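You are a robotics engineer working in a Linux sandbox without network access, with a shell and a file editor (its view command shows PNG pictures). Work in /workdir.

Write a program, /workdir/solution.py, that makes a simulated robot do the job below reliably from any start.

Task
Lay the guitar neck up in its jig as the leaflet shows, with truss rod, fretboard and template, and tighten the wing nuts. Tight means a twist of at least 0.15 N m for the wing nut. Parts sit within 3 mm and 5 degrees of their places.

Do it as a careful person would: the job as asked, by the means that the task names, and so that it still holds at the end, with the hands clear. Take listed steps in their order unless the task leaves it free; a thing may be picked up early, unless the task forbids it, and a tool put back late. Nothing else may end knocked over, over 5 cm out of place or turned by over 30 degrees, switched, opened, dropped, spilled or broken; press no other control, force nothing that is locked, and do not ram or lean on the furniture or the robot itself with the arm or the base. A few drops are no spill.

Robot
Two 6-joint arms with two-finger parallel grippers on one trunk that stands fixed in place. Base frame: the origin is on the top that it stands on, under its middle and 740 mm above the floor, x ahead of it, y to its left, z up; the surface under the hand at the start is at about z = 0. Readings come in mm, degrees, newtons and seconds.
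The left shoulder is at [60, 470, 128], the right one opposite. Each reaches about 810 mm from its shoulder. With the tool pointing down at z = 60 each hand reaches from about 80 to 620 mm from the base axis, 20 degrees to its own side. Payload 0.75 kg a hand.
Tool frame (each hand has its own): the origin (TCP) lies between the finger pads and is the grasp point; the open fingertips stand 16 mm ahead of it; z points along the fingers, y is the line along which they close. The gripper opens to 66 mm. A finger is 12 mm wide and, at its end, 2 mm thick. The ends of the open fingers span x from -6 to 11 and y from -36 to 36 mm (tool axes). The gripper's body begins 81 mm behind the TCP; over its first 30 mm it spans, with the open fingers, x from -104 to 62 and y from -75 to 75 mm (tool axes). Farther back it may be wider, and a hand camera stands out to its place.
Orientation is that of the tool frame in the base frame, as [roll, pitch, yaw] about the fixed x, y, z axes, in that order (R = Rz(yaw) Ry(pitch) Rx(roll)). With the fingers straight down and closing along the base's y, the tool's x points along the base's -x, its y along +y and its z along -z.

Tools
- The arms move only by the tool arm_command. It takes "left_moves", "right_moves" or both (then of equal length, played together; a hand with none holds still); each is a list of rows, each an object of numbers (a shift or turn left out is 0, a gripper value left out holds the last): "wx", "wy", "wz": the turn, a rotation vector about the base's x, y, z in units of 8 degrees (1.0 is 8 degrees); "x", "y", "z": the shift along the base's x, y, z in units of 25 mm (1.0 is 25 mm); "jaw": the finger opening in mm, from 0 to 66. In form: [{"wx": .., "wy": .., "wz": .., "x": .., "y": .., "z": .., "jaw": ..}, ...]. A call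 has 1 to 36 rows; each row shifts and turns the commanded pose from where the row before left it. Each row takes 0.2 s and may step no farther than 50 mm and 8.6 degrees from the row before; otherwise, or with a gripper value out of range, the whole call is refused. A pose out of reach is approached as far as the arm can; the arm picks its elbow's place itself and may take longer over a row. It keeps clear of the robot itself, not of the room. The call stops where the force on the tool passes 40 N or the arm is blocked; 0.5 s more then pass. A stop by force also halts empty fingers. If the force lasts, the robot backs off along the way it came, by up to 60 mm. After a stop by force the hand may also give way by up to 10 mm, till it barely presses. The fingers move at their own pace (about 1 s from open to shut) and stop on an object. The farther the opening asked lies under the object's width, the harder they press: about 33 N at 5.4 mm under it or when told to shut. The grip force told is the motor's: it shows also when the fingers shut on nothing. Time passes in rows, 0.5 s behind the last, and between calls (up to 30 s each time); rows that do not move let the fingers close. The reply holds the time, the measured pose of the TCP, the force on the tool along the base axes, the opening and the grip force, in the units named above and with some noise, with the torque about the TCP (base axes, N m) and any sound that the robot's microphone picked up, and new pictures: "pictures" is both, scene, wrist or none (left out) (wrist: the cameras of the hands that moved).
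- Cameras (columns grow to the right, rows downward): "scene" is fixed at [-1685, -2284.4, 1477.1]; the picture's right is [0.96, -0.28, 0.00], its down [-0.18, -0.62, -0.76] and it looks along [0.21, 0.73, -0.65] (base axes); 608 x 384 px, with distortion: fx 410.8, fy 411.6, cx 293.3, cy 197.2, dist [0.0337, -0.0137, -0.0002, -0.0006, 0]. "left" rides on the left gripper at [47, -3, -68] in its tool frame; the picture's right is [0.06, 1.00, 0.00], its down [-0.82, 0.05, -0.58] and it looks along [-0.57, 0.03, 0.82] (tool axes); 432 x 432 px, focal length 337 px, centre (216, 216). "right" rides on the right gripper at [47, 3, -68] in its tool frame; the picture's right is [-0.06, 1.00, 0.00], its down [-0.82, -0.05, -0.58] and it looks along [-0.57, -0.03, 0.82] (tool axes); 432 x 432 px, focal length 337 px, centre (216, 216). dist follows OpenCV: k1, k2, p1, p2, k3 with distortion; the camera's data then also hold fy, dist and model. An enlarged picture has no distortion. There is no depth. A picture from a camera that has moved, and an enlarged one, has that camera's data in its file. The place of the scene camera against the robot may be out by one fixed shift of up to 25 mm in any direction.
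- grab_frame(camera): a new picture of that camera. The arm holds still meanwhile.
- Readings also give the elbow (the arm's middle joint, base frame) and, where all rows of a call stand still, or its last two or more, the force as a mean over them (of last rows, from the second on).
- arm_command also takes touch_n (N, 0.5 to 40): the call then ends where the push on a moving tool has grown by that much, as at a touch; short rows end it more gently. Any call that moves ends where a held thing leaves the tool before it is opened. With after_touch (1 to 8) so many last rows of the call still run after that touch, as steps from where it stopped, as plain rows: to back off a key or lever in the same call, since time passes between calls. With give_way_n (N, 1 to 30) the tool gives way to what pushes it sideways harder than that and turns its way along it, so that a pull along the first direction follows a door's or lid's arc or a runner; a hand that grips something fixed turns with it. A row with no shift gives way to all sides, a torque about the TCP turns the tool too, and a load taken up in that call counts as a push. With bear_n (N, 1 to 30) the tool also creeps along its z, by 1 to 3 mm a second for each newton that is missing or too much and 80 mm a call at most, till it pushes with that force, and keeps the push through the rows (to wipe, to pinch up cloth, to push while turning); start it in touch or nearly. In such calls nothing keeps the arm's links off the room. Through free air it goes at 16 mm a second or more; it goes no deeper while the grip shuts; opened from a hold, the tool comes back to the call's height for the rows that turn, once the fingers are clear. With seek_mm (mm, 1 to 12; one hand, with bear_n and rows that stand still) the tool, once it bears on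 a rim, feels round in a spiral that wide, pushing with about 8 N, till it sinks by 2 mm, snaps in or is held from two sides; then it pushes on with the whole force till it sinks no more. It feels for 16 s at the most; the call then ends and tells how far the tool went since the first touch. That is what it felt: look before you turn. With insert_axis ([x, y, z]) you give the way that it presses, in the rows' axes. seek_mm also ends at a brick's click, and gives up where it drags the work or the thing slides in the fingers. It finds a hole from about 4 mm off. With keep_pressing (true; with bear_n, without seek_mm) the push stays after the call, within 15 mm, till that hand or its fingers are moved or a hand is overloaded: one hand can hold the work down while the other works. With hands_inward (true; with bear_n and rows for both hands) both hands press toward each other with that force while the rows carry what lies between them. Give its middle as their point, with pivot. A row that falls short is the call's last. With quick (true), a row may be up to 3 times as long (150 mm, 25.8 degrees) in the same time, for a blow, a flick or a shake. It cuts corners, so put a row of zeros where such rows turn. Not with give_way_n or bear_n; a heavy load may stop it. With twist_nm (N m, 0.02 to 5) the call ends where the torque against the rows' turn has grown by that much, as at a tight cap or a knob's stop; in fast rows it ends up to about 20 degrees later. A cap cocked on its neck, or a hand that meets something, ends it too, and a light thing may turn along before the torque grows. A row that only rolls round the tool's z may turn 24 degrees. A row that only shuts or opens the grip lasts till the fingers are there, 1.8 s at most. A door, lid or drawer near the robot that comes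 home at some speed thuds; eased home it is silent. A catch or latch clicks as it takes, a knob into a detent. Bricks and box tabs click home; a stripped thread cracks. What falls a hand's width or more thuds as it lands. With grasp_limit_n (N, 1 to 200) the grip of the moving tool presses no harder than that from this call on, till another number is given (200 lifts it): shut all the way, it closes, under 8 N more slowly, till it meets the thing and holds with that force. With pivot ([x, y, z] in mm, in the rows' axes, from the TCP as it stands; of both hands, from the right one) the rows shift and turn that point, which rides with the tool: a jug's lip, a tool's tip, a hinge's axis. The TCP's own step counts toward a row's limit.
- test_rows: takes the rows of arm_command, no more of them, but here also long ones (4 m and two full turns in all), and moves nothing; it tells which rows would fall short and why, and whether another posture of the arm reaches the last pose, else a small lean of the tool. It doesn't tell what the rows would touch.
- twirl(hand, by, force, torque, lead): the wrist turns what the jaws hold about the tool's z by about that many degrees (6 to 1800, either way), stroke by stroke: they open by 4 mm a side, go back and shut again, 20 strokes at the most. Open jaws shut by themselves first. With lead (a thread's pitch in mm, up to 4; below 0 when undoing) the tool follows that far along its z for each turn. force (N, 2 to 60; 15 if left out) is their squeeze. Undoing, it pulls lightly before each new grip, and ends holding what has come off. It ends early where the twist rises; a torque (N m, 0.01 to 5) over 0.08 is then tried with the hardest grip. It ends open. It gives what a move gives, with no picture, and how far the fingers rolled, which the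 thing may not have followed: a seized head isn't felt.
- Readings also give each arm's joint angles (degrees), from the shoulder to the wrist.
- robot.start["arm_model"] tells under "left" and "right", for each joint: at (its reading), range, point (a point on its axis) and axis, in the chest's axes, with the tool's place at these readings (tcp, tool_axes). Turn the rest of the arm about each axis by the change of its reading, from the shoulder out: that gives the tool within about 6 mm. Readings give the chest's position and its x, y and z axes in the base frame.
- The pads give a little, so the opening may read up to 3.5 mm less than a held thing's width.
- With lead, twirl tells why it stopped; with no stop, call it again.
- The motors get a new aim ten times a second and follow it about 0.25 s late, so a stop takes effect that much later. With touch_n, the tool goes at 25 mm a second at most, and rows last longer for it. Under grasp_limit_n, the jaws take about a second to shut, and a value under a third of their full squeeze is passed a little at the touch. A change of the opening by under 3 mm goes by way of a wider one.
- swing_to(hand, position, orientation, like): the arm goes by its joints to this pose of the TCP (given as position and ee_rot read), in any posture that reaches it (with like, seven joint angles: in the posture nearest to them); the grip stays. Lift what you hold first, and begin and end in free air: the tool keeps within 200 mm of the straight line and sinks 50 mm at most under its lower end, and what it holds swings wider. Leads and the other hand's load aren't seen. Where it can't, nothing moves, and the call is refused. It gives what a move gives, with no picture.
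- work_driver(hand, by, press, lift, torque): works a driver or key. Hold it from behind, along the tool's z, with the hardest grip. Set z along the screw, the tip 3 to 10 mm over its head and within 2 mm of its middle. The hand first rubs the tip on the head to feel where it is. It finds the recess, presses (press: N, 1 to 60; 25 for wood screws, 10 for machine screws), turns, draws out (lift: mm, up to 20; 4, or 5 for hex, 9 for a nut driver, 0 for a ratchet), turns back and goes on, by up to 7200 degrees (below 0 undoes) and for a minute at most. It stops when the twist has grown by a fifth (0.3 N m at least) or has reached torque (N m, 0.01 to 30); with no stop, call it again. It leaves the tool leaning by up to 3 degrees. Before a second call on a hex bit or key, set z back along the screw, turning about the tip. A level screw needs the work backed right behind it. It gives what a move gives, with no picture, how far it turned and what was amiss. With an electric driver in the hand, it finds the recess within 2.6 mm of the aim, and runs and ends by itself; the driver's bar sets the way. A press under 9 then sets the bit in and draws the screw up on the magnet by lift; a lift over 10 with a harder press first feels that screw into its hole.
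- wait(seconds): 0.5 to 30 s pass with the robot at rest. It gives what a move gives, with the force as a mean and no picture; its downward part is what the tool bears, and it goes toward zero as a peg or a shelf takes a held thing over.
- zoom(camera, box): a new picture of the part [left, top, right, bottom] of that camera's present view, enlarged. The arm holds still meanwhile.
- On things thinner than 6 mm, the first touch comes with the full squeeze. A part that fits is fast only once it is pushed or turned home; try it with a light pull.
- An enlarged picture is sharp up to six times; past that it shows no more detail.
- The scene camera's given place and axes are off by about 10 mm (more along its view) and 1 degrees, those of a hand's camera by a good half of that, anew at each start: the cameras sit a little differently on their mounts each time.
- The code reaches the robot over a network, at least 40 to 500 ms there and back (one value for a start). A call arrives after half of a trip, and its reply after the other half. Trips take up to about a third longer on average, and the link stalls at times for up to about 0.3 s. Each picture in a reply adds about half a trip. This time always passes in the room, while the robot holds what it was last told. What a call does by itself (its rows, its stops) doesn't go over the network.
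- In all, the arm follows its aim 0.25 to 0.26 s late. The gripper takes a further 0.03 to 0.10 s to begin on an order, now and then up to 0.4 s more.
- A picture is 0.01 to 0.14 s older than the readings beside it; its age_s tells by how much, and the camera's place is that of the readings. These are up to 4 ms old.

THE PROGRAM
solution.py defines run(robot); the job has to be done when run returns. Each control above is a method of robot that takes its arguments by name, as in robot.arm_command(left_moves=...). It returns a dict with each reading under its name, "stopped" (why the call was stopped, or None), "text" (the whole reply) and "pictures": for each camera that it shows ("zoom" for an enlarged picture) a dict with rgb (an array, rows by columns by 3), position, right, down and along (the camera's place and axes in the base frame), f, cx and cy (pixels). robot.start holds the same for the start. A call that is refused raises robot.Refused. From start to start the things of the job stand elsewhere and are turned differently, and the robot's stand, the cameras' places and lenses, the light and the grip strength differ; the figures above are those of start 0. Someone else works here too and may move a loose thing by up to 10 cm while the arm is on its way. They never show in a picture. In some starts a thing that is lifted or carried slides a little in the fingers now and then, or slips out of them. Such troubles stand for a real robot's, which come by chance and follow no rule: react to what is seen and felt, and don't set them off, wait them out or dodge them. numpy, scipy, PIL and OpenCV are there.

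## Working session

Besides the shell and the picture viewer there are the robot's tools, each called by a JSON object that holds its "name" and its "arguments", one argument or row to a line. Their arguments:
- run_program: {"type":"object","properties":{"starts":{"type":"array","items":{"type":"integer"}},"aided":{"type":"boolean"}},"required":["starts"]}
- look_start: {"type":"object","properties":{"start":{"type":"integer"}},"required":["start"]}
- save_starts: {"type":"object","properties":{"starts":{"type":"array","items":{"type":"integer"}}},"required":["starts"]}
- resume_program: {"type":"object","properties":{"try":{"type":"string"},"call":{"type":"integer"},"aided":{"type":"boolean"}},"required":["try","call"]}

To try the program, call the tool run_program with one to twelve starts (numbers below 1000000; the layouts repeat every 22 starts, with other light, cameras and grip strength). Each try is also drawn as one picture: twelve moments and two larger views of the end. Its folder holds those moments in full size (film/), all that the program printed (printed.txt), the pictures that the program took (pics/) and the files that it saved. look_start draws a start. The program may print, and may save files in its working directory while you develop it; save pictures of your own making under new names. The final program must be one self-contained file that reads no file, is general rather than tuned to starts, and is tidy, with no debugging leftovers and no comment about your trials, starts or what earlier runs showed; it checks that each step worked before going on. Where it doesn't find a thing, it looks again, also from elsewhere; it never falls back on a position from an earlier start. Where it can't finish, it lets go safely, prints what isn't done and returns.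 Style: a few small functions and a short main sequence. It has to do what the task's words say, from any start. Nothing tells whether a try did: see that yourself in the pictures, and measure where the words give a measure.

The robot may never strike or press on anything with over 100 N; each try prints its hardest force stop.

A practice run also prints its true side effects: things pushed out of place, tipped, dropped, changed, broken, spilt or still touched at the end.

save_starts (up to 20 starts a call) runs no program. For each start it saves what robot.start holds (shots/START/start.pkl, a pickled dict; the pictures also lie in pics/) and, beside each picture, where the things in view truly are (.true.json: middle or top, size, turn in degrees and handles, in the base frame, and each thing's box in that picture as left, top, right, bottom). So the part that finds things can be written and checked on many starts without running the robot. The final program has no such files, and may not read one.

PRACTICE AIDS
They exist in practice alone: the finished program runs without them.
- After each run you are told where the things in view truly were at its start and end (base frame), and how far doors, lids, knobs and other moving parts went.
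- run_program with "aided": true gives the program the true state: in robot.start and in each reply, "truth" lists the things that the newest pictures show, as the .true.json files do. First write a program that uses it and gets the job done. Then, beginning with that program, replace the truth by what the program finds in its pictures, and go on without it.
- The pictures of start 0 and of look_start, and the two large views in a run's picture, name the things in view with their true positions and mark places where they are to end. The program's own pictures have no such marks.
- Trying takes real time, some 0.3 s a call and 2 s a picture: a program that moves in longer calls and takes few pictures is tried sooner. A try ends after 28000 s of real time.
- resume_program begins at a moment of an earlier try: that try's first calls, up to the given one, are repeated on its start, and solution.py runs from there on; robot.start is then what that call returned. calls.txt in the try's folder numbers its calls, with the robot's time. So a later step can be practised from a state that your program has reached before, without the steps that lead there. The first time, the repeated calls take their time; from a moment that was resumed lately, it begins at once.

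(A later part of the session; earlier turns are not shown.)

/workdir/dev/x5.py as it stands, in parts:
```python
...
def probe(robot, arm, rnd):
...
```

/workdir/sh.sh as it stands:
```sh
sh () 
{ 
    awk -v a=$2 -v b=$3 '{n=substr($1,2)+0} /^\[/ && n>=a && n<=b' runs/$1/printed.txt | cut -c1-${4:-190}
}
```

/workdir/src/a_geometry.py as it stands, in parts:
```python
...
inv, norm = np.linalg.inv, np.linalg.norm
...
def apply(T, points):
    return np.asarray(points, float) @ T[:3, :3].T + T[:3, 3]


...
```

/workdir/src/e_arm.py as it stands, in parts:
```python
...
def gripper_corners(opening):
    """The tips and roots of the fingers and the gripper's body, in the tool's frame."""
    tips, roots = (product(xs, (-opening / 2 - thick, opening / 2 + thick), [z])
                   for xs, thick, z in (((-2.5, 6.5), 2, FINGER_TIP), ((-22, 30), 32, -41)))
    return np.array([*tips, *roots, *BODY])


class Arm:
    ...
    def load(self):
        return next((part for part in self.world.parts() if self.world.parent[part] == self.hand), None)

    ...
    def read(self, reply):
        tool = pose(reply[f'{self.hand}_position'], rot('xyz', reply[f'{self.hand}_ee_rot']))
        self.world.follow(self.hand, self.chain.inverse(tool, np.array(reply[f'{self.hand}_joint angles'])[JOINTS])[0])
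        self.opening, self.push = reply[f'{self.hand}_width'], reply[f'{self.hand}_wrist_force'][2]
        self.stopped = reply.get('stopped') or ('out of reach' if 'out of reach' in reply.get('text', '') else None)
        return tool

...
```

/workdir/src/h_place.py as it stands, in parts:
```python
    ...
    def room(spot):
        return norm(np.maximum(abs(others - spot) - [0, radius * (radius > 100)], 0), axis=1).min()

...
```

```bash
cd /workdir; ls dev; cat dev/p4.py; ls dev/probe*; grep -l "test_rows" dev/*.py
```

```text
a1.py
a2.py
a3.py
a4.py
a5.py
a6.py
a7.py
a8.py
a9.py
align.py
b1.py
b2.py
b3.py
b4.py
ba.pkl
ba.py
base.py
c1.py
c10.py
c2.py
c3.py
c4.py
c5.py
c6.py
c7.py
c8.py
c9.py
cams.pkl
cmp.py
cmp2.py
data.py
dbg.py
e1.py
e2.py
e3.py
e4.py
e5.py
e6.py
e7.py
fake.py
lib.py
mast.pkl
n5.py
obs.pkl
p1.py
p2.py
p3.py
p4.py
p5.py
plot.py
probe.pkl
probe2.pkl
reg.py
shapes0.py
starts.py
sv.py
sv0.pkl
sv1.pkl
sv10.pkl
sv2.pkl
sv3.pkl
sv4.pkl
sv5.pkl
sv6.pkl
sv7.pkl
sv8.pkl
sv9.pkl
t1.py
t10.py
t2.py
t3.py
t4.py
t5.py
t6.py
t7.py
t8.py
t9.py
tpl.npy
u1.py
u2.py
u3.py
u4.py
u5.py
u6.py
v1.py
v2.py
v3.py
v4.py
v5.py
vis.py
w1.py
w2.py
w3.py
w4.py
w5.py
x1.py
x10.py
x2.py
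x3.py
x4.py
x5.py
x6.py
x7.py
x8.py
x9.py
y1.py
y2.py
y3.py
y4.py
z1.py
z2.py
z3.py
z4.py
z5.py
z6.py
z7.py
z8.py
exec(open('/workdir/dev/lib.py').read())
import re
class R: pass
def cp(run,tag):
    n=re.search(r'\[(\d+) \d+s\] CHECKPOINT '+tag,open(f'/workdir/runs/{run}/printed.txt').read())[1]
    snap,st,states,log,homes=pickle.load(open(f'/workdir/runs/{run}/cp_{n}.pkl','rb'));r=R();r.start=st
    ch={h:Chain(st,h) for h in SIDE};w=World(ch,{h:ch[h].home for h in SIDE});arms=[Arm(r,w,h) for h in SIDE];w.restore(snap);w.homes=homes
    for a,s in zip(arms,states): a.__dict__.update(s)
    return w,arms
def show(w,part,p):
    if p is None: return 'None'
    a,b=w[part]@p.leaning,p.target@p.grip
    return f"{p.arm.hand[0]} pick lean{np.degrees(np.arcsin(a[2,1])):.0f} tilt{np.degrees(np.arcsin(a[2,0])):.0f} put lean{np.degrees(np.arcsin(b[2,1])):.0f} res{tilt_of(p.target):.0f}@{p.target[0,3]:.0f}"
if len(sys.argv)==1:
  for d in sorted(glob.glob('/workdir/runs/02[23]_*')):
    run=d.split('/')[-1]
    try: w,arms=cp(run,'neck')
    except Exception as e: continue
    home=w['rod'];w.homes['rod']=[home];out=[];t=time.time()
    for T in (home@FALLEN['rod'][0],flat(0,0,-12)@flat(-250,0,0)@home@FALLEN['rod'][0],w['neck']@flat(-90,12,22)@FALLEN['rod'][0]):
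        w.put('rod',T,spread(1,1));out.append(show(w,'rod',plan(w,arms,'rod',middle_spots(w,'rod'))))
    w.forget('rod')
    for yaw in (0,50,100):
        w.put('bar 0',flat(*w['bar 0'][:2,3],0,yaw)@FALLEN['bar'][0],spread(1,1));out.append(show(w,'bar 0',plan(w,arms,'bar 0',middle_spots(w,'bar 0'))))
    print(run,home[:2,3].round(),w['jig'][:2,3].round(),' | '.join(out),f'{time.time()-t:.0f}s')
dev/probe.pkl
dev/probe2.pkl
dev/fake.py
dev/x5.py
dev/x6.py
dev/x8.py
```

```bash
cd /workdir; cat dev/x8.py; echo ------; cat dev/x6.py; echo -----; cat dev/fake.py; python3 -c "
import pickle
for f in ('probe','probe2'):
    d=pickle.load(open(f'dev/{f}.pkl','rb')); print(type(d),len(d)); print(d[0]); print(d[5])
"
```

```text
def run(robot):
    world, arms = begin(robot); rnd = np.random.default_rng(int(abs(robot.start['left_position'][0]) * 100)); out = []
    for arm in arms: arm.park()
    arm = arms[int(rnd.random() < .3)]; side = SIDE[arm.hand]
    arm.travel(flat(260, 150 * side, 200) @ DOWN)
    for jaw in (28, 66):
      arm.set_jaw(jaw)
      for k in range(130):
        tilt, lean, z = rnd.choice([0, 0, 0, -30, -15, 15, 30]), rnd.choice([0, 0, 0, -12, 12]), rnd.choice([16.5, 16.5, 55, 150])
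        az = np.radians(rnd.uniform(-30, 70) * side)
        R = rot('z', rnd.uniform(-180, 180)) @ rot('xy', [lean, tilt]) @ DOWN[:3, :3]
        Ts = [pose([r * np.cos(az), r * np.sin(az), z], R) for r in [240, 210] + list(range(180, 44, -5))]
        q, miss = arm.chain.inverse(Ts[0])
        if miss > .1 or abs(q[5]) > 165: continue
        path = [arm.chain.forward(a)[0] for a in np.linspace(arm.aim, q, 6)] + Ts[1:]
        try: r = robot.test_rows(**{arm.hand + '_moves': [row_between(a, b) for a, b in zip(path, path[1:])]})['text']
        except robot.Refused as e: r = str(e)
        out.append((arm.hand, jaw, path[1:], r))
    pickle.dump(out, open('probe.pkl', 'wb')); print(len(out), out[0][3], out[1][3])
------
def run(robot):
    world, arms = begin(robot); rnd = np.random.default_rng(int(abs(robot.start['left_position'][0]) * 100)); arm = arms[0]
    arm.travel(flat(300, 400, 200) @ DOWN)
    for jaw in (66, 24):
        arm.set_jaw(jaw)
        for az in (-90, -60, 10):
          for spin in (0, 45, 90, 135, -90):
            for away in (0, 15, 30):
              res = []
              for z in (16.5, 30):
                R = rot('z', az) @ rot('y', away) @ rot('z', spin) @ DOWN[:3, :3]
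                rs = [260] + list(range(200, 80, -5))
                Ts = [pose([*(arm.shoulder[:2] + r * np.array([np.cos(np.radians(az)), np.sin(np.radians(az))])), z], R) for r in rs]
                q, miss = arm.chain.inverse(Ts[0])
                if miss > .1 or abs(q[5]) > 172: continue
                path = [arm.chain.forward(a)[0] for a in np.linspace(arm.aim, q, 7)] + Ts[1:]
                try: r = robot.test_rows(left_moves=[row_between(a, b) for a, b in zip(path, path[1:])])['text']
                except robot.Refused as e: r = str(e)
                res.append(r[:230].replace('\n', ' '))
              print(jaw, az, spin, away, res)
-----
# dry run against a crude stand-in robot, only to catch coding errors before a real try
import runpy,pickle,sys,os,numpy as np
os.makedirs('/tmp/fake',exist_ok=True);os.chdir('/tmp/fake')
S=runpy.run_path('/workdir/solution.py');G=S['run'].__globals__;globals().update({k:v for k,v in G.items() if not k.startswith('__')})
class Refused(Exception): pass
class Fake:
    Refused=Refused
    def __init__(s):
        s.start=pickle.load(open('/workdir/shots/0/start.pkl','rb'));s.ch={h:Chain(s.start,h) for h in SIDE};s.q={h:s.ch[h].home.copy() for h in SIDE};s.w={h:66 for h in SIDE};s.t=0;s.width=6
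    def reply(s):
        r=dict(stopped=None,text='',time=s.t,pictures={})
        for h in SIDE:
            T=s.ch[h].forward(s.q[h])[0];r.update({h+'_position':T[:3,3],h+'_ee_rot':Rotation.from_matrix(T[:3,:3]).as_euler('xyz',degrees=True),h+'_joint angles':np.insert(s.q[h],2,0),h+'_width':s.w[h],h+'_wrist_force':[0,0,0],h+'_moment':[0,0,0]})
        return r
    def arm_command(s,**k):
        for h in SIDE:
            rows=k.get(h+'_moves',[]);assert len(rows)<=36
            for r in rows:
                d=np.array([r.get(a,0) for a in('x','y','z','wx','wy','wz')])*np.r_[[25]*3,[np.radians(8)]*3];m=3 if k.get('quick') else 1
                assert norm(d[:3])<50*m and np.degrees(norm(d[3:]))<8.6*m,d
                s.q[h],miss=s.ch[h].inverse(moved(s.ch[h].forward(s.q[h])[0],d),s.q[h]);s.t+=.2
                if miss>1 or abs(s.q[h][5])>175: print('FAKE miss',miss,s.q[h])
                if 'jaw' in r: s.w[h]=max(r['jaw'],s.width);s.t+=.5
        s.t+=.8;r=s.reply()
        if 'twist_nm' in k:
            s.n=getattr(s,'n',0)+1
            if s.n>41 and (s.n%2 or k['twist_nm']>.25): r['stopped']='the torque grew'
        return r
    def test_rows(s,**k): assert len(list(k.values())[0])<=36;return dict(text='ok')
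    def twirl(s,**k): return s.reply()
    def swing_to(s,hand,position,orientation,like): s.q[hand]=np.array(like)[JOINTS];s.t+=2;return s.reply()
    def grab_frame(s,camera,key=None):
        C=s.ch[camera].forward(s.q[camera])[0]@given_mount(camera);p=dict(s.start['pictures'][camera]);p.update(position=C[:3,3],right=C[:3,0],down=C[:3,1],along=C[:3,2]);s.t+=1;return dict(pictures={key or camera:p},text='')
    def zoom(s,camera,box): assert min(box)>=0 and max(box)<=432;return s.grab_frame(camera,'zoom')
R=Fake()
L={'0':dict(jig=(368,165,-90),neck=(237,136,-89),board=(536,351,-90),rod=(473,351,-90),template=(486,-149,-90),block=(378,-266,-69),bar0=(626,-204,58),bar1=(515,47,-86),nut0=(348,555,33),nut1=(402,608,105),nut2=(190,330,0),nut3=(75,620,40)),
'1':dict(jig=(368,-35,-90),neck=(145,-12,89),board=(536,150,-90),rod=(473,150,-90),template=(560,-380,-69),block=(233,-484,-100),bar0=(658,-300,155),bar1=(260,-146,178),nut0=(608,231,64),nut1=(185,500,105),nut2=(301,410,0),nut3=(75,620,40))}[sys.argv[1]]
def locate(w,p,parts,*a,**k):
    for part in parts:
        if part not in w.parts(): x,y,a=L[part.replace(' ','')];w.put(part,flat(x,y,LIES_AT.get(part,0),a),spread(1,1))
    return []
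G['locate']=locate;World.see_nut=lambda *a:True;World.see=lambda s,p,parts=None:{n:1. for n in s.parts()};World.match=lambda *a:1.;G['overlay']=lambda *a:np.zeros((4,4,3),np.uint8)
_t=G['take']
def take(w,a,way,part): R.width=way.hold.width;return _t(w,a,way,part)
G['take']=take
if len(sys.argv)>2: G['which']=lambda r:int(sys.argv[2])
S['run'](R)
<class 'list'> 600
('left', [array([[-9.97008913e-01,  7.67707315e-02, -8.91524891e-03,
         3.17087929e+02],
       [ 7.72839075e-02,  9.91290702e-01, -1.06629934e-01,
         3.15385005e+02],
       [ 6.51545348e-04, -1.06999999e-01, -9.94258807e-01,
         2.00000000e+02],
       [ 0.00000000e+00,  0.00000000e+00,  0.00000000e+00,
         1.00000000e+00]]), array([[-9.87977976e-01,  1.51216427e-01, -3.21420439e-02,
         2.60000000e+02],
       [ 1.54594692e-01,  9.66388287e-01, -2.05412171e-01,
         9.31225412e+01],
       [ 0.00000000e+00, -2.07911691e-01, -9.78147601e-01,
         1.90000000e+01],
       [ 0.00000000e+00,  0.00000000e+00,  0.00000000e+00,
         1.00000000e+00]]), array([[-9.87977976e-01,  1.51216427e-01, -3.21420439e-02,
         2.53000000e+02],
       [ 1.54594692e-01,  9.66388287e-01, -2.05412171e-01,
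         9.31225412e+01],
       [ 0.00000000e+00, -2.07911691e-01, -9.78147601e-01,
         1.90000000e+01],
       [ 0.00000000e+00,  0.00000000e+00,  0.00000000e+00,
         1.00000000e+00]]), array([[-9.87977976e-01,  1.51216427e-01, -3.21420439e-02,
         2.46000000e+02],
       [ 1.54594692e-01,  9.66388287e-01, -2.05412171e-01,
         9.31225412e+01],
       [ 0.00000000e+00, -2.07911691e-01, -9.78147601e-01,
         1.90000000e+01],
       [ 0.00000000e+00,  0.00000000e+00,  0.00000000e+00,
         1.00000000e+00]]), array([[-9.87977976e-01,  1.51216427e-01, -3.21420439e-02,
         2.39000000e+02],
       [ 1.54594692e-01,  9.66388287e-01, -2.05412171e-01,
         9.31225412e+01],
       [ 0.00000000e+00, -2.07911691e-01, -9.78147601e-01,
         1.90000000e+01],
       [ 0.00000000e+00,  0.00000000e+00,  0.00000000e+00,
         1.00000000e+00]]), array([[-9.87977976e-01,  1.51216427e-01, -3.21420439e-02,
         2.32000000e+02],
       [ 1.54594692e-01,  9.66388287e-01, -2.05412171e-01,
         9.31225412e+01],
       [ 0.00000000e+00, -2.07911691e-01, -9.78147601e-01,
         1.90000000e+01],
       [ 0.00000000e+00,  0.00000000e+00,  0.00000000e+00,
         1.00000000e+00]]), array([[-9.87977976e-01,  1.51216427e-01, -3.21420439e-02,
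         2.25000000e+02],
       [ 1.54594692e-01,  9.66388287e-01, -2.05412171e-01,
         9.31225412e+01],
       [ 0.00000000e+00, -2.07911691e-01, -9.78147601e-01,
         1.90000000e+01],
       [ 0.00000000e+00,  0.00000000e+00,  0.00000000e+00,
         1.00000000e+00]]), array([[-9.87977976e-01,  1.51216427e-01, -3.21420439e-02,
         2.18000000e+02],
       [ 1.54594692e-01,  9.66388287e-01, -2.05412171e-01,
         9.31225412e+01],
       [ 0.00000000e+00, -2.07911691e-01, -9.78147601e-01,
         1.90000000e+01],
       [ 0.00000000e+00,  0.00000000e+00,  0.00000000e+00,
         1.00000000e+00]]), array([[-9.87977976e-01,  1.51216427e-01, -3.21420439e-02,
         2.11000000e+02],
       [ 1.54594692e-01,  9.66388287e-01, -2.05412171e-01,
         9.31225412e+01],
       [ 0.00000000e+00, -2.07911691e-01, -9.78147601e-01,
         1.90000000e+01],
       [ 0.00000000e+00,  0.00000000e+00,  0.00000000e+00,
         1.00000000e+00]]), array([[-9.87977976e-01,  1.51216427e-01, -3.21420439e-02,
         2.04000000e+02],
       [ 1.54594692e-01,  9.66388287e-01, -2.05412171e-01,
         9.31225412e+01],
       [ 0.00000000e+00, -2.07911691e-01, -9.78147601e-01,
         1.90000000e+01],
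       [ 0.00000000e+00,  0.00000000e+00,  0.00000000e+00,
         1.00000000e+00]]), array([[-9.87977976e-01,  1.51216427e-01, -3.21420439e-02,
         1.97000000e+02],
       [ 1.54594692e-01,  9.66388287e-01, -2.05412171e-01,
         9.31225412e+01],
       [ 0.00000000e+00, -2.07911691e-01, -9.78147601e-01,
         1.90000000e+01],
       [ 0.00000000e+00,  0.00000000e+00,  0.00000000e+00,
         1.00000000e+00]]), array([[-9.87977976e-01,  1.51216427e-01, -3.21420439e-02,
         1.90000000e+02],
       [ 1.54594692e-01,  9.66388287e-01, -2.05412171e-01,
         9.31225412e+01],
       [ 0.00000000e+00, -2.07911691e-01, -9.78147601e-01,
         1.90000000e+01],
       [ 0.00000000e+00,  0.00000000e+00,  0.00000000e+00,
         1.00000000e+00]]), array([[-9.87977976e-01,  1.51216427e-01, -3.21420439e-02,
         1.83000000e+02],
       [ 1.54594692e-01,  9.66388287e-01, -2.05412171e-01,
         9.31225412e+01],
       [ 0.00000000e+00, -2.07911691e-01, -9.78147601e-01,
         1.90000000e+01],
       [ 0.00000000e+00,  0.00000000e+00,  0.00000000e+00,
         1.00000000e+00]]), array([[-9.87977976e-01,  1.51216427e-01, -3.21420439e-02,
         1.76000000e+02],
       [ 1.54594692e-01,  9.66388287e-01, -2.05412171e-01,
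         9.31225412e+01],
       [ 0.00000000e+00, -2.07911691e-01, -9.78147601e-01,
         1.90000000e+01],
       [ 0.00000000e+00,  0.00000000e+00,  0.00000000e+00,
         1.00000000e+00]]), array([[-9.87977976e-01,  1.51216427e-01, -3.21420439e-02,
         1.69000000e+02],
       [ 1.54594692e-01,  9.66388287e-01, -2.05412171e-01,
         9.31225412e+01],
       [ 0.00000000e+00, -2.07911691e-01, -9.78147601e-01,
         1.90000000e+01],
       [ 0.00000000e+00,  0.00000000e+00,  0.00000000e+00,
         1.00000000e+00]]), array([[-9.87977976e-01,  1.51216427e-01, -3.21420439e-02,
         1.62000000e+02],
       [ 1.54594692e-01,  9.66388287e-01, -2.05412171e-01,
         9.31225412e+01],
       [ 0.00000000e+00, -2.07911691e-01, -9.78147601e-01,
         1.90000000e+01],
       [ 0.00000000e+00,  0.00000000e+00,  0.00000000e+00,
         1.00000000e+00]]), array([[-9.87977976e-01,  1.51216427e-01, -3.21420439e-02,
         1.55000000e+02],
       [ 1.54594692e-01,  9.66388287e-01, -2.05412171e-01,
         9.31225412e+01],
       [ 0.00000000e+00, -2.07911691e-01, -9.78147601e-01,
         1.90000000e+01],
       [ 0.00000000e+00,  0.00000000e+00,  0.00000000e+00,
         1.00000000e+00]]), array([[-9.87977976e-01,  1.51216427e-01, -3.21420439e-02,
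         1.48000000e+02],
       [ 1.54594692e-01,  9.66388287e-01, -2.05412171e-01,
         9.31225412e+01],
       [ 0.00000000e+00, -2.07911691e-01, -9.78147601e-01,
         1.90000000e+01],
       [ 0.00000000e+00,  0.00000000e+00,  0.00000000e+00,
         1.00000000e+00]]), array([[-9.87977976e-01,  1.51216427e-01, -3.21420439e-02,
         1.41000000e+02],
       [ 1.54594692e-01,  9.66388287e-01, -2.05412171e-01,
         9.31225412e+01],
       [ 0.00000000e+00, -2.07911691e-01, -9.78147601e-01,
         1.90000000e+01],
       [ 0.00000000e+00,  0.00000000e+00,  0.00000000e+00,
         1.00000000e+00]]), array([[-9.87977976e-01,  1.51216427e-01, -3.21420439e-02,
         1.34000000e+02],
       [ 1.54594692e-01,  9.66388287e-01, -2.05412171e-01,
         9.31225412e+01],
       [ 0.00000000e+00, -2.07911691e-01, -9.78147601e-01,
         1.90000000e+01],
       [ 0.00000000e+00,  0.00000000e+00,  0.00000000e+00,
         1.00000000e+00]]), array([[-9.87977976e-01,  1.51216427e-01, -3.21420439e-02,
         1.27000000e+02],
       [ 1.54594692e-01,  9.66388287e-01, -2.05412171e-01,
         9.31225412e+01],
       [ 0.00000000e+00, -2.07911691e-01, -9.78147601e-01,
         1.90000000e+01],
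       [ 0.00000000e+00,  0.00000000e+00,  0.00000000e+00,
         1.00000000e+00]]), array([[-9.87977976e-01,  1.51216427e-01, -3.21420439e-02,
         1.20000000e+02],
       [ 1.54594692e-01,  9.66388287e-01, -2.05412171e-01,
         9.31225412e+01],
       [ 0.00000000e+00, -2.07911691e-01, -9.78147601e-01,
         1.90000000e+01],
       [ 0.00000000e+00,  0.00000000e+00,  0.00000000e+00,
         1.00000000e+00]]), array([[-9.87977976e-01,  1.51216427e-01, -3.21420439e-02,
         1.13000000e+02],
       [ 1.54594692e-01,  9.66388287e-01, -2.05412171e-01,
         9.31225412e+01],
       [ 0.00000000e+00, -2.07911691e-01, -9.78147601e-01,
         1.90000000e+01],
       [ 0.00000000e+00,  0.00000000e+00,  0.00000000e+00,
         1.00000000e+00]]), array([[-9.87977976e-01,  1.51216427e-01, -3.21420439e-02,
         1.06000000e+02],
       [ 1.54594692e-01,  9.66388287e-01, -2.05412171e-01,
         9.31225412e+01],
       [ 0.00000000e+00, -2.07911691e-01, -9.78147601e-01,
         1.90000000e+01],
       [ 0.00000000e+00,  0.00000000e+00,  0.00000000e+00,
         1.00000000e+00]]), array([[-9.87977976e-01,  1.51216427e-01, -3.21420439e-02,
         9.90000000e+01],
       [ 1.54594692e-01,  9.66388287e-01, -2.05412171e-01,
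         9.31225412e+01],
       [ 0.00000000e+00, -2.07911691e-01, -9.78147601e-01,
         1.90000000e+01],
       [ 0.00000000e+00,  0.00000000e+00,  0.00000000e+00,
         1.00000000e+00]]), array([[-9.87977976e-01,  1.51216427e-01, -3.21420439e-02,
         9.20000000e+01],
       [ 1.54594692e-01,  9.66388287e-01, -2.05412171e-01,
         9.31225412e+01],
       [ 0.00000000e+00, -2.07911691e-01, -9.78147601e-01,
         1.90000000e+01],
       [ 0.00000000e+00,  0.00000000e+00,  0.00000000e+00,
         1.00000000e+00]]), array([[-9.87977976e-01,  1.51216427e-01, -3.21420439e-02,
         8.50000000e+01],
       [ 1.54594692e-01,  9.66388287e-01, -2.05412171e-01,
         9.31225412e+01],
       [ 0.00000000e+00, -2.07911691e-01, -9.78147601e-01,
         1.90000000e+01],
       [ 0.00000000e+00,  0.00000000e+00,  0.00000000e+00,
         1.00000000e+00]]), array([[-9.87977976e-01,  1.51216427e-01, -3.21420439e-02,
         7.80000000e+01],
       [ 1.54594692e-01,  9.66388287e-01, -2.05412171e-01,
         9.31225412e+01],
       [ 0.00000000e+00, -2.07911691e-01, -9.78147601e-01,
         1.90000000e+01],
       [ 0.00000000e+00,  0.00000000e+00,  0.00000000e+00,
         1.00000000e+00]]), array([[-9.87977976e-01,  1.51216427e-01, -3.21420439e-02,
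         7.10000000e+01],
       [ 1.54594692e-01,  9.66388287e-01, -2.05412171e-01,
         9.31225412e+01],
       [ 0.00000000e+00, -2.07911691e-01, -9.78147601e-01,
         1.90000000e+01],
       [ 0.00000000e+00,  0.00000000e+00,  0.00000000e+00,
         1.00000000e+00]]), array([[-9.87977976e-01,  1.51216427e-01, -3.21420439e-02,
         6.40000000e+01],
       [ 1.54594692e-01,  9.66388287e-01, -2.05412171e-01,
         9.31225412e+01],
       [ 0.00000000e+00, -2.07911691e-01, -9.78147601e-01,
         1.90000000e+01],
       [ 0.00000000e+00,  0.00000000e+00,  0.00000000e+00,
         1.00000000e+00]]), array([[-9.87977976e-01,  1.51216427e-01, -3.21420439e-02,
         5.70000000e+01],
       [ 1.54594692e-01,  9.66388287e-01, -2.05412171e-01,
         9.31225412e+01],
       [ 0.00000000e+00, -2.07911691e-01, -9.78147601e-01,
         1.90000000e+01],
       [ 0.00000000e+00,  0.00000000e+00,  0.00000000e+00,
         1.00000000e+00]]), array([[-9.87977976e-01,  1.51216427e-01, -3.21420439e-02,
         5.00000000e+01],
       [ 1.54594692e-01,  9.66388287e-01, -2.05412171e-01,
         9.31225412e+01],
       [ 0.00000000e+00, -2.07911691e-01, -9.78147601e-01,
         1.90000000e+01],
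       [ 0.00000000e+00,  0.00000000e+00,  0.00000000e+00,
         1.00000000e+00]]), array([[-9.87977976e-01,  1.51216427e-01, -3.21420439e-02,
         4.30000000e+01],
       [ 1.54594692e-01,  9.66388287e-01, -2.05412171e-01,
         9.31225412e+01],
       [ 0.00000000e+00, -2.07911691e-01, -9.78147601e-01,
         1.90000000e+01],
       [ 0.00000000e+00,  0.00000000e+00,  0.00000000e+00,
         1.00000000e+00]])], 99, 'ok', 0)
('left', [array([[-7.98851814e-01, -6.01513248e-01,  4.19419594e-03,
         3.15760978e+02],
       [-6.01522897e-01,  7.98854144e-01, -1.50374481e-03,
         3.13199739e+02],
       [-2.44602838e-03, -3.72417416e-03, -9.99990074e-01,
         2.00000000e+02],
       [ 0.00000000e+00,  0.00000000e+00,  0.00000000e+00,
         1.00000000e+00]]), array([[ -0.27648393,  -0.96101854,   0.        , 260.        ],
       [ -0.96101854,   0.27648393,   0.        ,  77.09296989],
       [  0.        ,   0.        ,  -1.        ,  19.        ],
       [  0.        ,   0.        ,   0.        ,   1.        ]]), array([[ -0.27648393,  -0.96101854,   0.        , 253.        ],
       [ -0.96101854,   0.27648393,   0.        ,  77.09296989],
       [  0.        ,   0.        ,  -1.        ,  19.        ],
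       [  0.        ,   0.        ,   0.        ,   1.        ]]), array([[ -0.27648393,  -0.96101854,   0.        , 246.        ],
       [ -0.96101854,   0.27648393,   0.        ,  77.09296989],
       [  0.        ,   0.        ,  -1.        ,  19.        ],
       [  0.        ,   0.        ,   0.        ,   1.        ]]), array([[ -0.27648393,  -0.96101854,   0.        , 239.        ],
       [ -0.96101854,   0.27648393,   0.        ,  77.09296989],
       [  0.        ,   0.        ,  -1.        ,  19.        ],
       [  0.        ,   0.        ,   0.        ,   1.        ]]), array([[ -0.27648393,  -0.96101854,   0.        , 232.        ],
       [ -0.96101854,   0.27648393,   0.        ,  77.09296989],
       [  0.        ,   0.        ,  -1.        ,  19.        ],
       [  0.        ,   0.        ,   0.        ,   1.        ]]), array([[ -0.27648393,  -0.96101854,   0.        , 225.        ],
       [ -0.96101854,   0.27648393,   0.        ,  77.09296989],
       [  0.        ,   0.        ,  -1.        ,  19.        ],
       [  0.        ,   0.        ,   0.        ,   1.        ]]), array([[ -0.27648393,  -0.96101854,   0.        , 218.        ],
       [ -0.96101854,   0.27648393,   0.        ,  77.09296989],
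       [  0.        ,   0.        ,  -1.        ,  19.        ],
       [  0.        ,   0.        ,   0.        ,   1.        ]]), array([[ -0.27648393,  -0.96101854,   0.        , 211.        ],
       [ -0.96101854,   0.27648393,   0.        ,  77.09296989],
       [  0.        ,   0.        ,  -1.        ,  19.        ],
       [  0.        ,   0.        ,   0.        ,   1.        ]]), array([[ -0.27648393,  -0.96101854,   0.        , 204.        ],
       [ -0.96101854,   0.27648393,   0.        ,  77.09296989],
       [  0.        ,   0.        ,  -1.        ,  19.        ],
       [  0.        ,   0.        ,   0.        ,   1.        ]]), array([[ -0.27648393,  -0.96101854,   0.        , 197.        ],
       [ -0.96101854,   0.27648393,   0.        ,  77.09296989],
       [  0.        ,   0.        ,  -1.        ,  19.        ],
       [  0.        ,   0.        ,   0.        ,   1.        ]]), array([[ -0.27648393,  -0.96101854,   0.        , 190.        ],
       [ -0.96101854,   0.27648393,   0.        ,  77.09296989],
       [  0.        ,   0.        ,  -1.        ,  19.        ],
       [  0.        ,   0.        ,   0.        ,   1.        ]]), array([[ -0.27648393,  -0.96101854,   0.        , 183.        ],
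       [ -0.96101854,   0.27648393,   0.        ,  77.09296989],
       [  0.        ,   0.        ,  -1.        ,  19.        ],
       [  0.        ,   0.        ,   0.        ,   1.        ]]), array([[ -0.27648393,  -0.96101854,   0.        , 176.        ],
       [ -0.96101854,   0.27648393,   0.        ,  77.09296989],
       [  0.        ,   0.        ,  -1.        ,  19.        ],
       [  0.        ,   0.        ,   0.        ,   1.        ]]), array([[ -0.27648393,  -0.96101854,   0.        , 169.        ],
       [ -0.96101854,   0.27648393,   0.        ,  77.09296989],
       [  0.        ,   0.        ,  -1.        ,  19.        ],
       [  0.        ,   0.        ,   0.        ,   1.        ]]), array([[ -0.27648393,  -0.96101854,   0.        , 162.        ],
       [ -0.96101854,   0.27648393,   0.        ,  77.09296989],
       [  0.        ,   0.        ,  -1.        ,  19.        ],
       [  0.        ,   0.        ,   0.        ,   1.        ]]), array([[ -0.27648393,  -0.96101854,   0.        , 155.        ],
       [ -0.96101854,   0.27648393,   0.        ,  77.09296989],
       [  0.        ,   0.        ,  -1.        ,  19.        ],
       [  0.        ,   0.        ,   0.        ,   1.        ]]), array([[ -0.27648393,  -0.96101854,   0.        , 148.        ],
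       [ -0.96101854,   0.27648393,   0.        ,  77.09296989],
       [  0.        ,   0.        ,  -1.        ,  19.        ],
       [  0.        ,   0.        ,   0.        ,   1.        ]]), array([[ -0.27648393,  -0.96101854,   0.        , 141.        ],
       [ -0.96101854,   0.27648393,   0.        ,  77.09296989],
       [  0.        ,   0.        ,  -1.        ,  19.        ],
       [  0.        ,   0.        ,   0.        ,   1.        ]]), array([[ -0.27648393,  -0.96101854,   0.        , 134.        ],
       [ -0.96101854,   0.27648393,   0.        ,  77.09296989],
       [  0.        ,   0.        ,  -1.        ,  19.        ],
       [  0.        ,   0.        ,   0.        ,   1.        ]]), array([[ -0.27648393,  -0.96101854,   0.        , 127.        ],
       [ -0.96101854,   0.27648393,   0.        ,  77.09296989],
       [  0.        ,   0.        ,  -1.        ,  19.        ],
       [  0.        ,   0.        ,   0.        ,   1.        ]]), array([[ -0.27648393,  -0.96101854,   0.        , 120.        ],
       [ -0.96101854,   0.27648393,   0.        ,  77.09296989],
       [  0.        ,   0.        ,  -1.        ,  19.        ],
       [  0.        ,   0.        ,   0.        ,   1.        ]]), array([[ -0.27648393,  -0.96101854,   0.        , 113.        ],
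       [ -0.96101854,   0.27648393,   0.        ,  77.09296989],
       [  0.        ,   0.        ,  -1.        ,  19.        ],
       [  0.        ,   0.        ,   0.        ,   1.        ]]), array([[ -0.27648393,  -0.96101854,   0.        , 106.        ],
       [ -0.96101854,   0.27648393,   0.        ,  77.09296989],
       [  0.        ,   0.        ,  -1.        ,  19.        ],
       [  0.        ,   0.        ,   0.        ,   1.        ]]), array([[-0.27648393, -0.96101854,  0.        , 99.        ],
       [-0.96101854,  0.27648393,  0.        , 77.09296989],
       [ 0.        ,  0.        , -1.        , 19.        ],
       [ 0.        ,  0.        ,  0.        ,  1.        ]]), array([[-0.27648393, -0.96101854,  0.        , 92.        ],
       [-0.96101854,  0.27648393,  0.        , 77.09296989],
       [ 0.        ,  0.        , -1.        , 19.        ],
       [ 0.        ,  0.        ,  0.        ,  1.        ]]), array([[-0.27648393, -0.96101854,  0.        , 85.        ],
       [-0.96101854,  0.27648393,  0.        , 77.09296989],
       [ 0.        ,  0.        , -1.        , 19.        ],
       [ 0.        ,  0.        ,  0.        ,  1.        ]]), array([[-0.27648393, -0.96101854,  0.        , 78.        ],
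       [-0.96101854,  0.27648393,  0.        , 77.09296989],
       [ 0.        ,  0.        , -1.        , 19.        ],
       [ 0.        ,  0.        ,  0.        ,  1.        ]]), array([[-0.27648393, -0.96101854,  0.        , 71.        ],
       [-0.96101854,  0.27648393,  0.        , 77.09296989],
       [ 0.        ,  0.        , -1.        , 19.        ],
       [ 0.        ,  0.        ,  0.        ,  1.        ]]), array([[-0.27648393, -0.96101854,  0.        , 64.        ],
       [-0.96101854,  0.27648393,  0.        , 77.09296989],
       [ 0.        ,  0.        , -1.        , 19.        ],
       [ 0.        ,  0.        ,  0.        ,  1.        ]]), array([[-0.27648393, -0.96101854,  0.        , 57.        ],
       [-0.96101854,  0.27648393,  0.        , 77.09296989],
       [ 0.        ,  0.        , -1.        , 19.        ],
       [ 0.        ,  0.        ,  0.        ,  1.        ]]), array([[-0.27648393, -0.96101854,  0.        , 50.        ],
       [-0.96101854,  0.27648393,  0.        , 77.09296989],
       [ 0.        ,  0.        , -1.        , 19.        ],
       [ 0.        ,  0.        ,  0.        ,  1.        ]]), array([[-0.27648393, -0.96101854,  0.        , 43.        ],
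       [-0.96101854,  0.27648393,  0.        , 77.09296989],
       [ 0.        ,  0.        , -1.        , 19.        ],
       [ 0.        ,  0.        ,  0.        ,  1.        ]])], 99, 'ok', 0)
<class 'list'> 1027
(np.float64(129.95620715303082), np.float64(33.70355976851282), np.float64(4.894176082814951), np.float64(122.18890476795991), np.float64(30.0), np.float64(-64.04803246563786), "the arm would meet the robot's body", array([[-5.81774775e-01, -7.96389174e-01, -1.65234362e-01,
         1.16871112e+02],
       [-7.31463876e-01,  4.23456887e-01,  5.34457541e-01,
         3.53148417e+02],
       [-3.55666572e-01,  4.31796883e-01, -8.28886447e-01,
         3.00000000e+01],
       [ 0.00000000e+00,  0.00000000e+00,  0.00000000e+00,
         1.00000000e+00]]), 24)
(np.float64(149.90767298966873), np.float64(47.81654015445977), np.float64(10.940184320837345), np.float64(77.53403417196512), np.float64(19.0), np.float64(22.59840984953178), "the arm would meet the robot's body", array([[ 1.07797785e-01, -6.58748597e-01, -7.44600512e-01,
         1.98397894e+02],
       [-9.93538288e-01, -4.46269629e-02, -1.04355659e-01,
         5.27604977e+02],
       [ 3.55148847e-02,  7.51038427e-01, -6.59302642e-01,
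         1.90000000e+01],
       [ 0.00000000e+00,  0.00000000e+00,  0.00000000e+00,
         1.00000000e+00]]), 20)
```

```bash
cd /workdir; . ./sh.sh; sh 026_start3 439 470 200 | grep -vE "sweep|search|guesses|relook" | head -50; echo; sh 019_start3 485 505 200 | grep -vE "sweep|search|guesses|relook" | head -40
```

```text
[439 851s] CHECKPOINT started nut 0 cpu 105
[439 851s] plan nut 2 (174.5,489.0,0.0 yaw -88.39 tilt 0.00) None
[439 851s] plan nut 3 (50.0,352.5,0.0 yaw 153.21 tilt 0.00) None
[439 851s] plan nut 3 (50.0,352.5,0.0 yaw 153.21 tilt 0.00) None
[439 851s] plan nut 3 (50.0,352.5,0.0 yaw 153.21 tilt 0.00) ('left', 34, '(-1.9,8.9,25.8 yaw 102.00 tilt 30.00)', '(200.0,0.0,0.0 yaw 150.00 tilt 0.00)')
[441 855s] look left 
[441 855s]    nut True None (49.0,350.7,-0.0 yaw 157.21 tilt 0.00)
[441 855s]     TRUE nut 3 [53.0, 353.0, 9.0] yaw -24.0 tilt 0 z [0.0, 18.0] est (49.0,350.7,-0.0 yaw 157.21 tilt 0.00)
[442 858s] jaw 44 tool [ 27.87 273.38 148.78] give [-1.24 -1.3  -1.18  0.57  0.    0.04] F [-0.2, -5.4, 0.6] M [0.01, 0.06, -0.06] w 43.9
[444 860s] look left 
[444 860s]    nut True None (49.1,350.9,-0.0 yaw 157.21 tilt 0.00)
[444 860s]     TRUE nut 3 [53.0, 353.0, 9.0] yaw -24.0 tilt 0 z [0.0, 18.0] est (49.1,350.9,-0.0 yaw 157.21 tilt 0.00)
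[446 864s] settle left [ 0.14  0.21 -0.29 -0.04 -0.1  -0.11] lag [-0.18 -0.12 -0.02 -0.08  0.07 -0.2 ]
[447 866s] lower 12.9 tool [ 46.86 341.06  25.31] give [-0.43 -0.73 -0.82  0.01  0.03  0.14] F [0.9, -1.1, 2.3] M [0.03, -0.01, -0.08] w 43.9
[447 866s] close in True [ 1.09  0.38  0.08 -0.18 -0.02  0.16]
[448 868s] MISHAP Slipped slips from the fingers in arrive < send < set_jaw < take < fetch < pick_for < start_nut < persist < fit_nuts < run < <module> < _run_cod
[448 868s] MISHAP Mishap cannot be gripped in take < fetch < pick_for < start_nut < persist < fit_nuts < run < <module> < _run_code < _run_module_as_main
[449 870s] jaw 44 tool [ 46.84 342.35  24.72] give [-0.43  0.57 -1.41  0.23  0.06  0.18] F [-0.9, -0.8, 0.6] M [-0.1, 0.0, 0.0] w 43.6
[450 872s] lift 45.0 tool [ 46.74 339.29  71.41] give [-0.18  5.11 -4.74  1.35 -0.27  0.16] F [-0.4, 1.0, -3.5] M [-0.07, -0.06, 0.02] w 43.6
[453 875s] look left 
[455 877s] look left 
[457 879s] look left 
[459 882s] look left 
[459 882s]    nut False None (51.5,363.5,0.0 yaw 83.57 tilt 0.00)
[461 887s] look left 
[461 887s]    nut False None (-65.5,351.5,0.0 yaw -102.32 tilt 0.00)
[461 887s] VISIT nut 3 False

[485 920s] CHECKPOINT started nut 0 cpu 102
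[485 920s] plan nut 2 (174.5,489.0,0.0 yaw -88.39 tilt 0.00) None
[485 920s] plan nut 3 (50.0,351.0,0.0 yaw 153.21 tilt 0.00) None
[485 920s] plan nut 3 (50.0,351.0,0.0 yaw 153.21 tilt 0.00) None
[485 920s] plan nut 3 (50.0,351.0,0.0 yaw 153.21 tilt 0.00) ('left', 34, '(-1.9,8.9,25.8 yaw 102.00 tilt 30.00)', '(200.0,0.0,0.0 yaw 90.00 tilt 0.00)')
[487 923s] look left 
[487 923s]    nut True None (49.1,351.2,-0.0 yaw 157.21 tilt 0.00)
[487 923s]     TRUE nut 3 [53.0, 353.0, 9.0] yaw -24.0 tilt 0 z [0.0, 18.0] est (49.1,351.2,-0.0 yaw 157.21 tilt 0.00)
[488 926s] jaw 44 tool [ 46.79 340.49 149.85] give [-0.69 -1.91 -0.17  0.08  0.14  0.47] F [0.6, -3.9, -0.1] M [-0.06, 0.1, -0.05] w 43.7
[490 928s] look left 
[490 928s]    nut True None (48.8,351.2,-0.0 yaw 157.21 tilt 0.00)
[490 928s]     TRUE nut 3 [53.0, 353.0, 9.0] yaw -24.0 tilt 0 z [0.0, 18.0] est (48.8,351.2,-0.0 yaw 157.21 tilt 0.00)
[492 932s] settle left [-0.16  0.25 -0.35  0.27 -0.1   0.07] lag [-0.4  -0.04 -0.1  -0.19 -0.03 -0.38]
[493 934s] lower 13.0 tool [ 47.03 342.18  26.76] give [-0.23  0.15  0.69 -0.08  0.02 -0.02] F [0.8, -0.9, 2.8] M [0.1, 0.0, -0.09] w 43.7
[493 934s] close in True [-0.26  0.09  0.91  0.    0.29 -0.06]
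[494 936s] jaw 0 tool [ 47.03 342.97  26.56] give [-0.23  0.95  0.49  0.01 -0.   -0.02] F [1.1, -0.7, 5.2] M [-0.04, -0.06, -0.06] w 32.5
[496 939s] lift 45.0 tool [ 44.88 324.58  86.61] give [-0.79  5.66 -4.87  1.37 -0.19  0.42] F [0.2, -0.6, -3.6] M [-0.07, -0.06, 0.02] w 32.5
[496 939s] TAKE nut 3 True
[500 945s] look left  nut 3 in hand moved [0. 0. 0. 0. 0. 0.]
[500 945s]    nut True left (6.0,-0.1,-27.5 yaw -102.03 tilt 29.51)
[500 945s]     TRUE nut 3 [199.0, 1.0, 43.0] yaw -92.0 tilt 2 z [33.0, 52.0] est (196.3,0.6,34.0 yaw 88.17 tilt 0.24)
[501 948s] settle left [ 1.55 -1.79  5.21 -0.67  0.04 -0.09] lag [-0.21  0.49  0.1  -0.23  0.06 -0.08]
[502 949s] lower 5.8 tool [190.17  -0.49  27.85] give [-0.3   0.09  4.03 -0.15 -0.13  0.1 ] F [-1.2, 2.1, 6.9] M [0.11, 0.05, 0.0] w 32.5
[503 951s] jaw 44 tool [189.47   0.19  22.39] give [-0.99  0.74 -1.48  0.34  0.06  0.1 ] F [-0.4, -0.3, 1.4] M [0.07, -0.05, -0.07] w 44.4
[504 953s] lift 45.0 tool [188.38  -0.5   66.05] give [ -3.87   4.32 -17.03   1.91   0.66   0.12] F [0.1, -1.8, -3.2] M [-0.04, -0.07, 0.03] w 44.4
```

```bash
cd /workdir; cat dev/x5.py | head -30; grep -l probe2 dev/*.py *.py; cat dev/lib.py | head -20; python3 -c "
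import pickle,collections
d=pickle.load(open('dev/probe2.pkl','rb'))
print(collections.Counter(x[6] for x in d), collections.Counter(x[8] for x in d), collections.Counter(float(x[4]) for x in d))
"
```

```text
def err(world, part, seat): return deg(twist_to(world.relative(part, seat.base)[0], seat.pose))
def wiggle(arm, offsets):
    offsets = np.array(offsets, float); T, J = arm.chain.forward(arm.aim)
    angles = offsets / norm(J[:2, 3:5], axis=0)
    return [arm.aim + np.r_[0, 0, 0, a - BACKLASH[3:5] / 2, 0] for a in angles]
def rosette(arm, A=4., n=35):
    k = np.arange(1, n + 1); s = A * np.sin(np.pi * k / 2) * np.minimum(1, .6 + k / 30); th = np.pi * k / n
    return wiggle(arm, np.c_[s * np.cos(th), s * np.sin(th)]) + [arm.aim]
def raster(arm, A=4., B=3., n=35):
    k = np.arange(1, n + 1)
    return wiggle(arm, np.c_[A * np.sin(np.pi * k / 2), np.interp(k, [0, n / 3, n], [0, B, -B])]) + [arm.aim]
def bench_search(world, arms, arm, part, seat, offsets, hows):
    def touch(dx, dy):
        s = seat._replace(pose=flat(dx, dy, 0) @ seat.pose); line_up(world, arms, arm, part, s)
        arm.lower(err(world, part, seat)[2] - seat.depth + 3.5, step=3); e = err(world, part, seat); say('TOUCH', dx, dy, e, f'give {arm.give:.1f}'); return e
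    def out(tag):
        e0 = err(world, part, seat); arm.lower(3); e = err(world, part, seat); say('RESULT', part, tag, 'IN' if e[2] < seat.depth - 3 else 'out', e0, e, rstate(arm)); arm.lift(28)
    for k, (dx, dy) in enumerate(offsets):
        for how in hows:
            if not holds(arm, part): say('LOST'); return
            if touch(dx, dy)[2] > seat.depth - 2.2:
                if how == 'seek':
                    r = arm.robot.arm_command(**{arm.hand + '_moves': [{'x': 0}] * 2}, bear_n=6, seek_mm=4); arm.read(r); arm.aim, arm.adrift = world.joints[arm.hand] - arm.lag, True
                elif how == 'steps':
                    for q in rosette(arm)[:14]:
                        arm.send([q]); say('  step', err(world, part, seat), f'give {arm.give:.1f}', arm.robot.last[arm.hand + '_wrist_force'])
                else: arm.send(G[how](arm))
                out(f'{how} {dx} {dy}')
            else: out(f'direct {dx} {dy}'); break
def probe(robot, arm, rnd):
dev/z6.py
import glob,pickle,time,json,sys
for _f in sorted(glob.glob('/workdir/src/[a-y]_*.py')): exec(compile(open(_f).read(),_f,'exec'))
np.set_printoptions(precision=2,suppress=True,linewidth=200)
def save(name,im): cv2.imwrite('/workdir/pics/'+name,np.ascontiguousarray(im[...,::-1]))
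def tile(ims,c):
    ims=list(ims)
    while len(ims)%c: ims.append(np.zeros_like(ims[0]))
    return np.vstack([np.hstack(ims[i:i+c]) for i in range(0,len(ims),c)])
def cam_pose(p): return pose(p['position'],Rotation.from_matrix(np.array([p['right'],p['down'],p['along']]).T).as_matrix())
def old(run):
    log=pickle.load(open(f'/workdir/runs/{run}/log.pkl','rb'));ch={h:Chain(log[0][2],h) for h in SIDE};raw=[]
    for i,(n,k,r) in enumerate(log):
        if 'left_position' in r: last=r
        for c,p in (r.get('pictures') or {}).items():
            h=k.get('camera') if c=='zoom' else c
            if h!='scene': raw.append((p,h,last,c=='zoom',i))
    bench={h:bench_colour([p['rgb'] for p,g,_,z,_ in raw if g==h and not z]) for h in SIDE};P=[]
    for p,h,r,z,i in raw:
        q=ch[h].inverse(cam_pose(p)@inv(given_mount(h)),np.array(r[h+'_joint angles'])[JOINTS])[0]
        pic=Picture(p,h,q,r[h+'_width'],bench[h]);pic.rgb=p['rgb'];pic.zoom=z;pic.i=i;P.append(pic)
Counter({"the arm would meet the robot's body": 1027}) Counter({21: 140, 22: 129, 20: 124, 23: 107, 19: 72, 18: 71, 24: 67, 25: 66, 17: 57, 26: 52, 27: 41, 16: 40, 28: 26, 15: 20, 14: 6, 29: 3, 13: 3, 12: 2, 6: 1}) Counter({19.0: 388, 55.0: 228, 15.0: 206, 30.0: 204, 18.999983766334438: 1})
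```

```bash
cd /workdir; sed -n 30,60p dev/x5.py; cat dev/z6.py
```

```text
def probe(robot, arm, rnd):
    out = []
    arm.travel(flat(300, 400 * SIDE[arm.hand], 200) @ DOWN)
    here = arm.chain.forward(arm.aim)[0]
    for k in range(150):
        tilt, lean, z = rnd.choice([0, 0, -30, -15, 15, 30]), rnd.choice([0, 0, -12, 12]), rnd.choice([19, 19, 60, 150])
        if k % 5:
            az = rnd.uniform(-100, 95) * SIDE[arm.hand]; pts = [arm.shoulder[:2] + r * np.array([np.cos(np.radians(az)), np.sin(np.radians(az))]) for r in range(270, 59, -7)]
        else:
            y = rnd.uniform(-80, 300) * SIDE[arm.hand]; pts = [np.array([x, y]) for x in range(260, 39, -7)]; az = np.degrees(np.arctan2(*(pts[0] - arm.shoulder[:2])[::-1]))
        R = rot('z', az + rnd.uniform(-150, 150)) @ rot('xy', [lean, tilt]) @ DOWN[:3, :3]
        Ts = [pose([*p, z], R) for p in pts]; mid = moved(here, twist_to(Ts[0], here) / 2); mid[:2, 3] = arm.shoulder[:2] + 300 * np.array([np.cos(np.radians(az / 2)), np.sin(np.radians(az / 2))]); mid[2, 3] = 200
        Ts = [mid] + Ts
        try: r = robot.test_rows(**{arm.hand + '_moves': [row_between(a, b) for a, b in zip([here] + Ts, Ts)]})
        except robot.Refused as e: r = str(e)
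        out.append((arm.hand, Ts, r))
    pickle.dump(out, open('probe.pkl', 'wb')); print(out[0][2], out[1][2])
def run(robot):
    world, arms = begin(robot); rnd = np.random.default_rng(int(abs(robot.start['left_position'][0]) * 100))
    def offs(radii): return [tuple((r * np.array([np.cos(a), np.sin(a)])).round(1)) for r in radii for a in [rnd.uniform(0, 6.28)]]
    try:
        probe(robot, arms[int(rnd.random() < .3)], rnd)
    except Exception: traceback.print_exc()
    try:
        find_all(world, arms)
        nut, seat = next(in_turn(world, arms, NUTS, NUT_SEATS))
        seats = [seat._replace(pose=seat.pose @ flat(0, 0, 0, spin)) for spin in seat.spins]; targets = [world['jig'] @ s.pose for s in seats]
        way = fetch(world, arms, nut, targets, True); seat = next(s for s, t in zip(seats, targets) if t is way.target); arm = way.arm
        bring(world, arm, nut, raised(way.target, 32))
        bench_search(world, arms, arm, nut, seat, [(0, 0), (0, 0)], ['rosette'])
        bench_search(world, arms, arm, nut, seat, offs([1.2, 1.7, 2.2]), ['rosette', 'raster', 'seek'])
exec(open('/workdir/dev/lib.py').read())
import re,collections
D=[];why=collections.Counter();sh=np.array([60,470])
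for f in glob.glob('/workdir/runs/016*/probe.pkl'):
    for hand,Ts,t in pickle.load(open(f,'rb')):
        m=re.search(r'\(row (\d+): (.*?); short by ([\d.]+)',t);why[m[2] if m else t[:60]]+=1
        k=int(m[1]) if m else len(Ts);T=Ts[k-1];d=T[:2,3]-sh;az=np.degrees(np.arctan2(d[1],d[0]));R=rot('z',-az)@T[:3,:3]@DOWN[:3,:3]
        away=np.degrees(np.arctan2(R[0,2],R[2,2]));across=np.degrees(np.arcsin(-R[1,2]));R2=(rot('xy',[across,away]).T@R);spin=np.degrees(np.arctan2(R2[1,0],R2[0,0]))
        D.append((norm(d),away,across,spin,T[2,3],az,m[2] if m else 'ok',T,k))
print(why);pickle.dump(D,open('/workdir/dev/probe2.pkl','wb'))
print('rows: away bins; cols |spin| bins; median r at failure, z<=19')
for a in range(-5,50,10):
    print(a,end='\t')
    for s in range(0,170,20):
        v=[d[0] for d in D if a<=d[1]<a+10 and s<=abs(d[3])<s+20 and d[4]<20 and d[8]>7];j=sum(1 for d in D if a<=d[1]<a+10 and s<=abs(d[3])<s+20 and d[4]<20 and 'joint' in d[6])
        print(f'{np.median(v):.0f}({min(v):.0f}-{max(v):.0f}){"j%d"%j if j else ""}' if v else '-',end='\t')
    print()
```

```bash
cd /workdir; grep -n "def probe" -A22 dev/x7.py | cut -c1-220 | head -40; ls runs | grep -E "^01[5-8]"; ls runs/*/probe.pkl
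```

```text
015_start3
015_start5
015_start7
015_start9
016_start3
016_start5
016_start7
016_start9
017_start3
018_start19
018_start2
018_start3
018_start8
runs/015_start3/probe.pkl
runs/015_start5/probe.pkl
runs/015_start7/probe.pkl
runs/015_start9/probe.pkl
runs/016_start3/probe.pkl
runs/016_start5/probe.pkl
runs/016_start7/probe.pkl
runs/016_start9/probe.pkl
runs/021_start20/probe.pkl
runs/021_start21/probe.pkl
```

```bash
cd /workdir; grep -l "probe" dev/*.py; cat > /tmp/q1.py <<'E'
exec(open('/workdir/dev/lib.py').read())
d=pickle.load(open('/workdir/runs/016_start3/probe.pkl','rb'));print(len(d),d[0][0],len(d[0][1]),d[0][2][:400])
D=pickle.load(open('/workdir/dev/probe2.pkl','rb'));sh=np.array([60,470])
for op in (24,44,66):
    R=[]
    for x in D:
        c=apply(x[7],gripper_corners(op));room=norm(c[:,:2]-sh,axis=1)-np.where(c[:,2]<108,108,72);R.append((room.min(),room.argmin()))
    R=np.array(R);print(op,np.percentile(R[:,0],[1,5,25,50,75,95,99]))
    for lo,hi,n in ((0,4,'tips'),(4,8,'roots'),(8,99,'body')):
        m=(R[:,1]>=lo)&(R[:,1]<hi);print('  ',n,m.sum(),np.percentile(R[m,0],[1,5,25,50,75,95,99]) if m.any() else '')
E
python3 /tmp/q1.py; grep -h "set_jaw" dev/x7.py dev/x9.py dev/x3.py dev/x2.py| cut -c1-200 | head
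```

```text
dev/a8.py
dev/x5.py
dev/x8.py
dev/z3.py
dev/z4.py
dev/z6.py
255 left 35 left hand would fall short: row 24, 25, 26, 27, 28, 29, 30, 31, 32, 33, 34, 35 (row 24: the arm would meet the robot's body; short by 7.0 mm and 0.0 degrees; no clear posture reaches the last pose from here)
24 [-69.95 -38.86 -12.12   1.49  10.9   19.07  21.78]
   tips 390 [-15.68 -12.45  -1.15   6.99  14.53  20.34  22.29]
   roots 265 [-12.13  -7.54   2.89   9.05  14.36  19.56  21.31]
   body 372 [-76.94 -65.45 -31.7  -17.03  -5.82   7.4   16.1 ]
44 [-69.95 -38.86 -12.46  -1.78   4.94  11.14  13.52]
   tips 405 [-16.71 -12.56  -3.07   3.05   7.88  12.93  14.69]
   roots 290 [-15.7  -10.18  -2.72   1.52   5.83  10.27  11.96]
   body 332 [-77.22 -65.86 -33.6  -20.2   -9.29   0.89   7.51]
66 [-69.95 -38.86 -14.44  -6.08  -0.76   4.71   7.97]
   tips 423 [-16.52 -13.78  -6.41  -1.51   2.29   5.97   9.71]
   roots 297 [-23.1  -17.58 -10.46  -5.59  -2.33   1.52   3.56]
   body 307 [-77.4  -67.29 -34.19 -22.52 -10.98  -0.7    5.89]
            arm.set_jaw(44)
            arm.set_jaw(0)
        arm.set_jaw(44); peek(arm, part)
```

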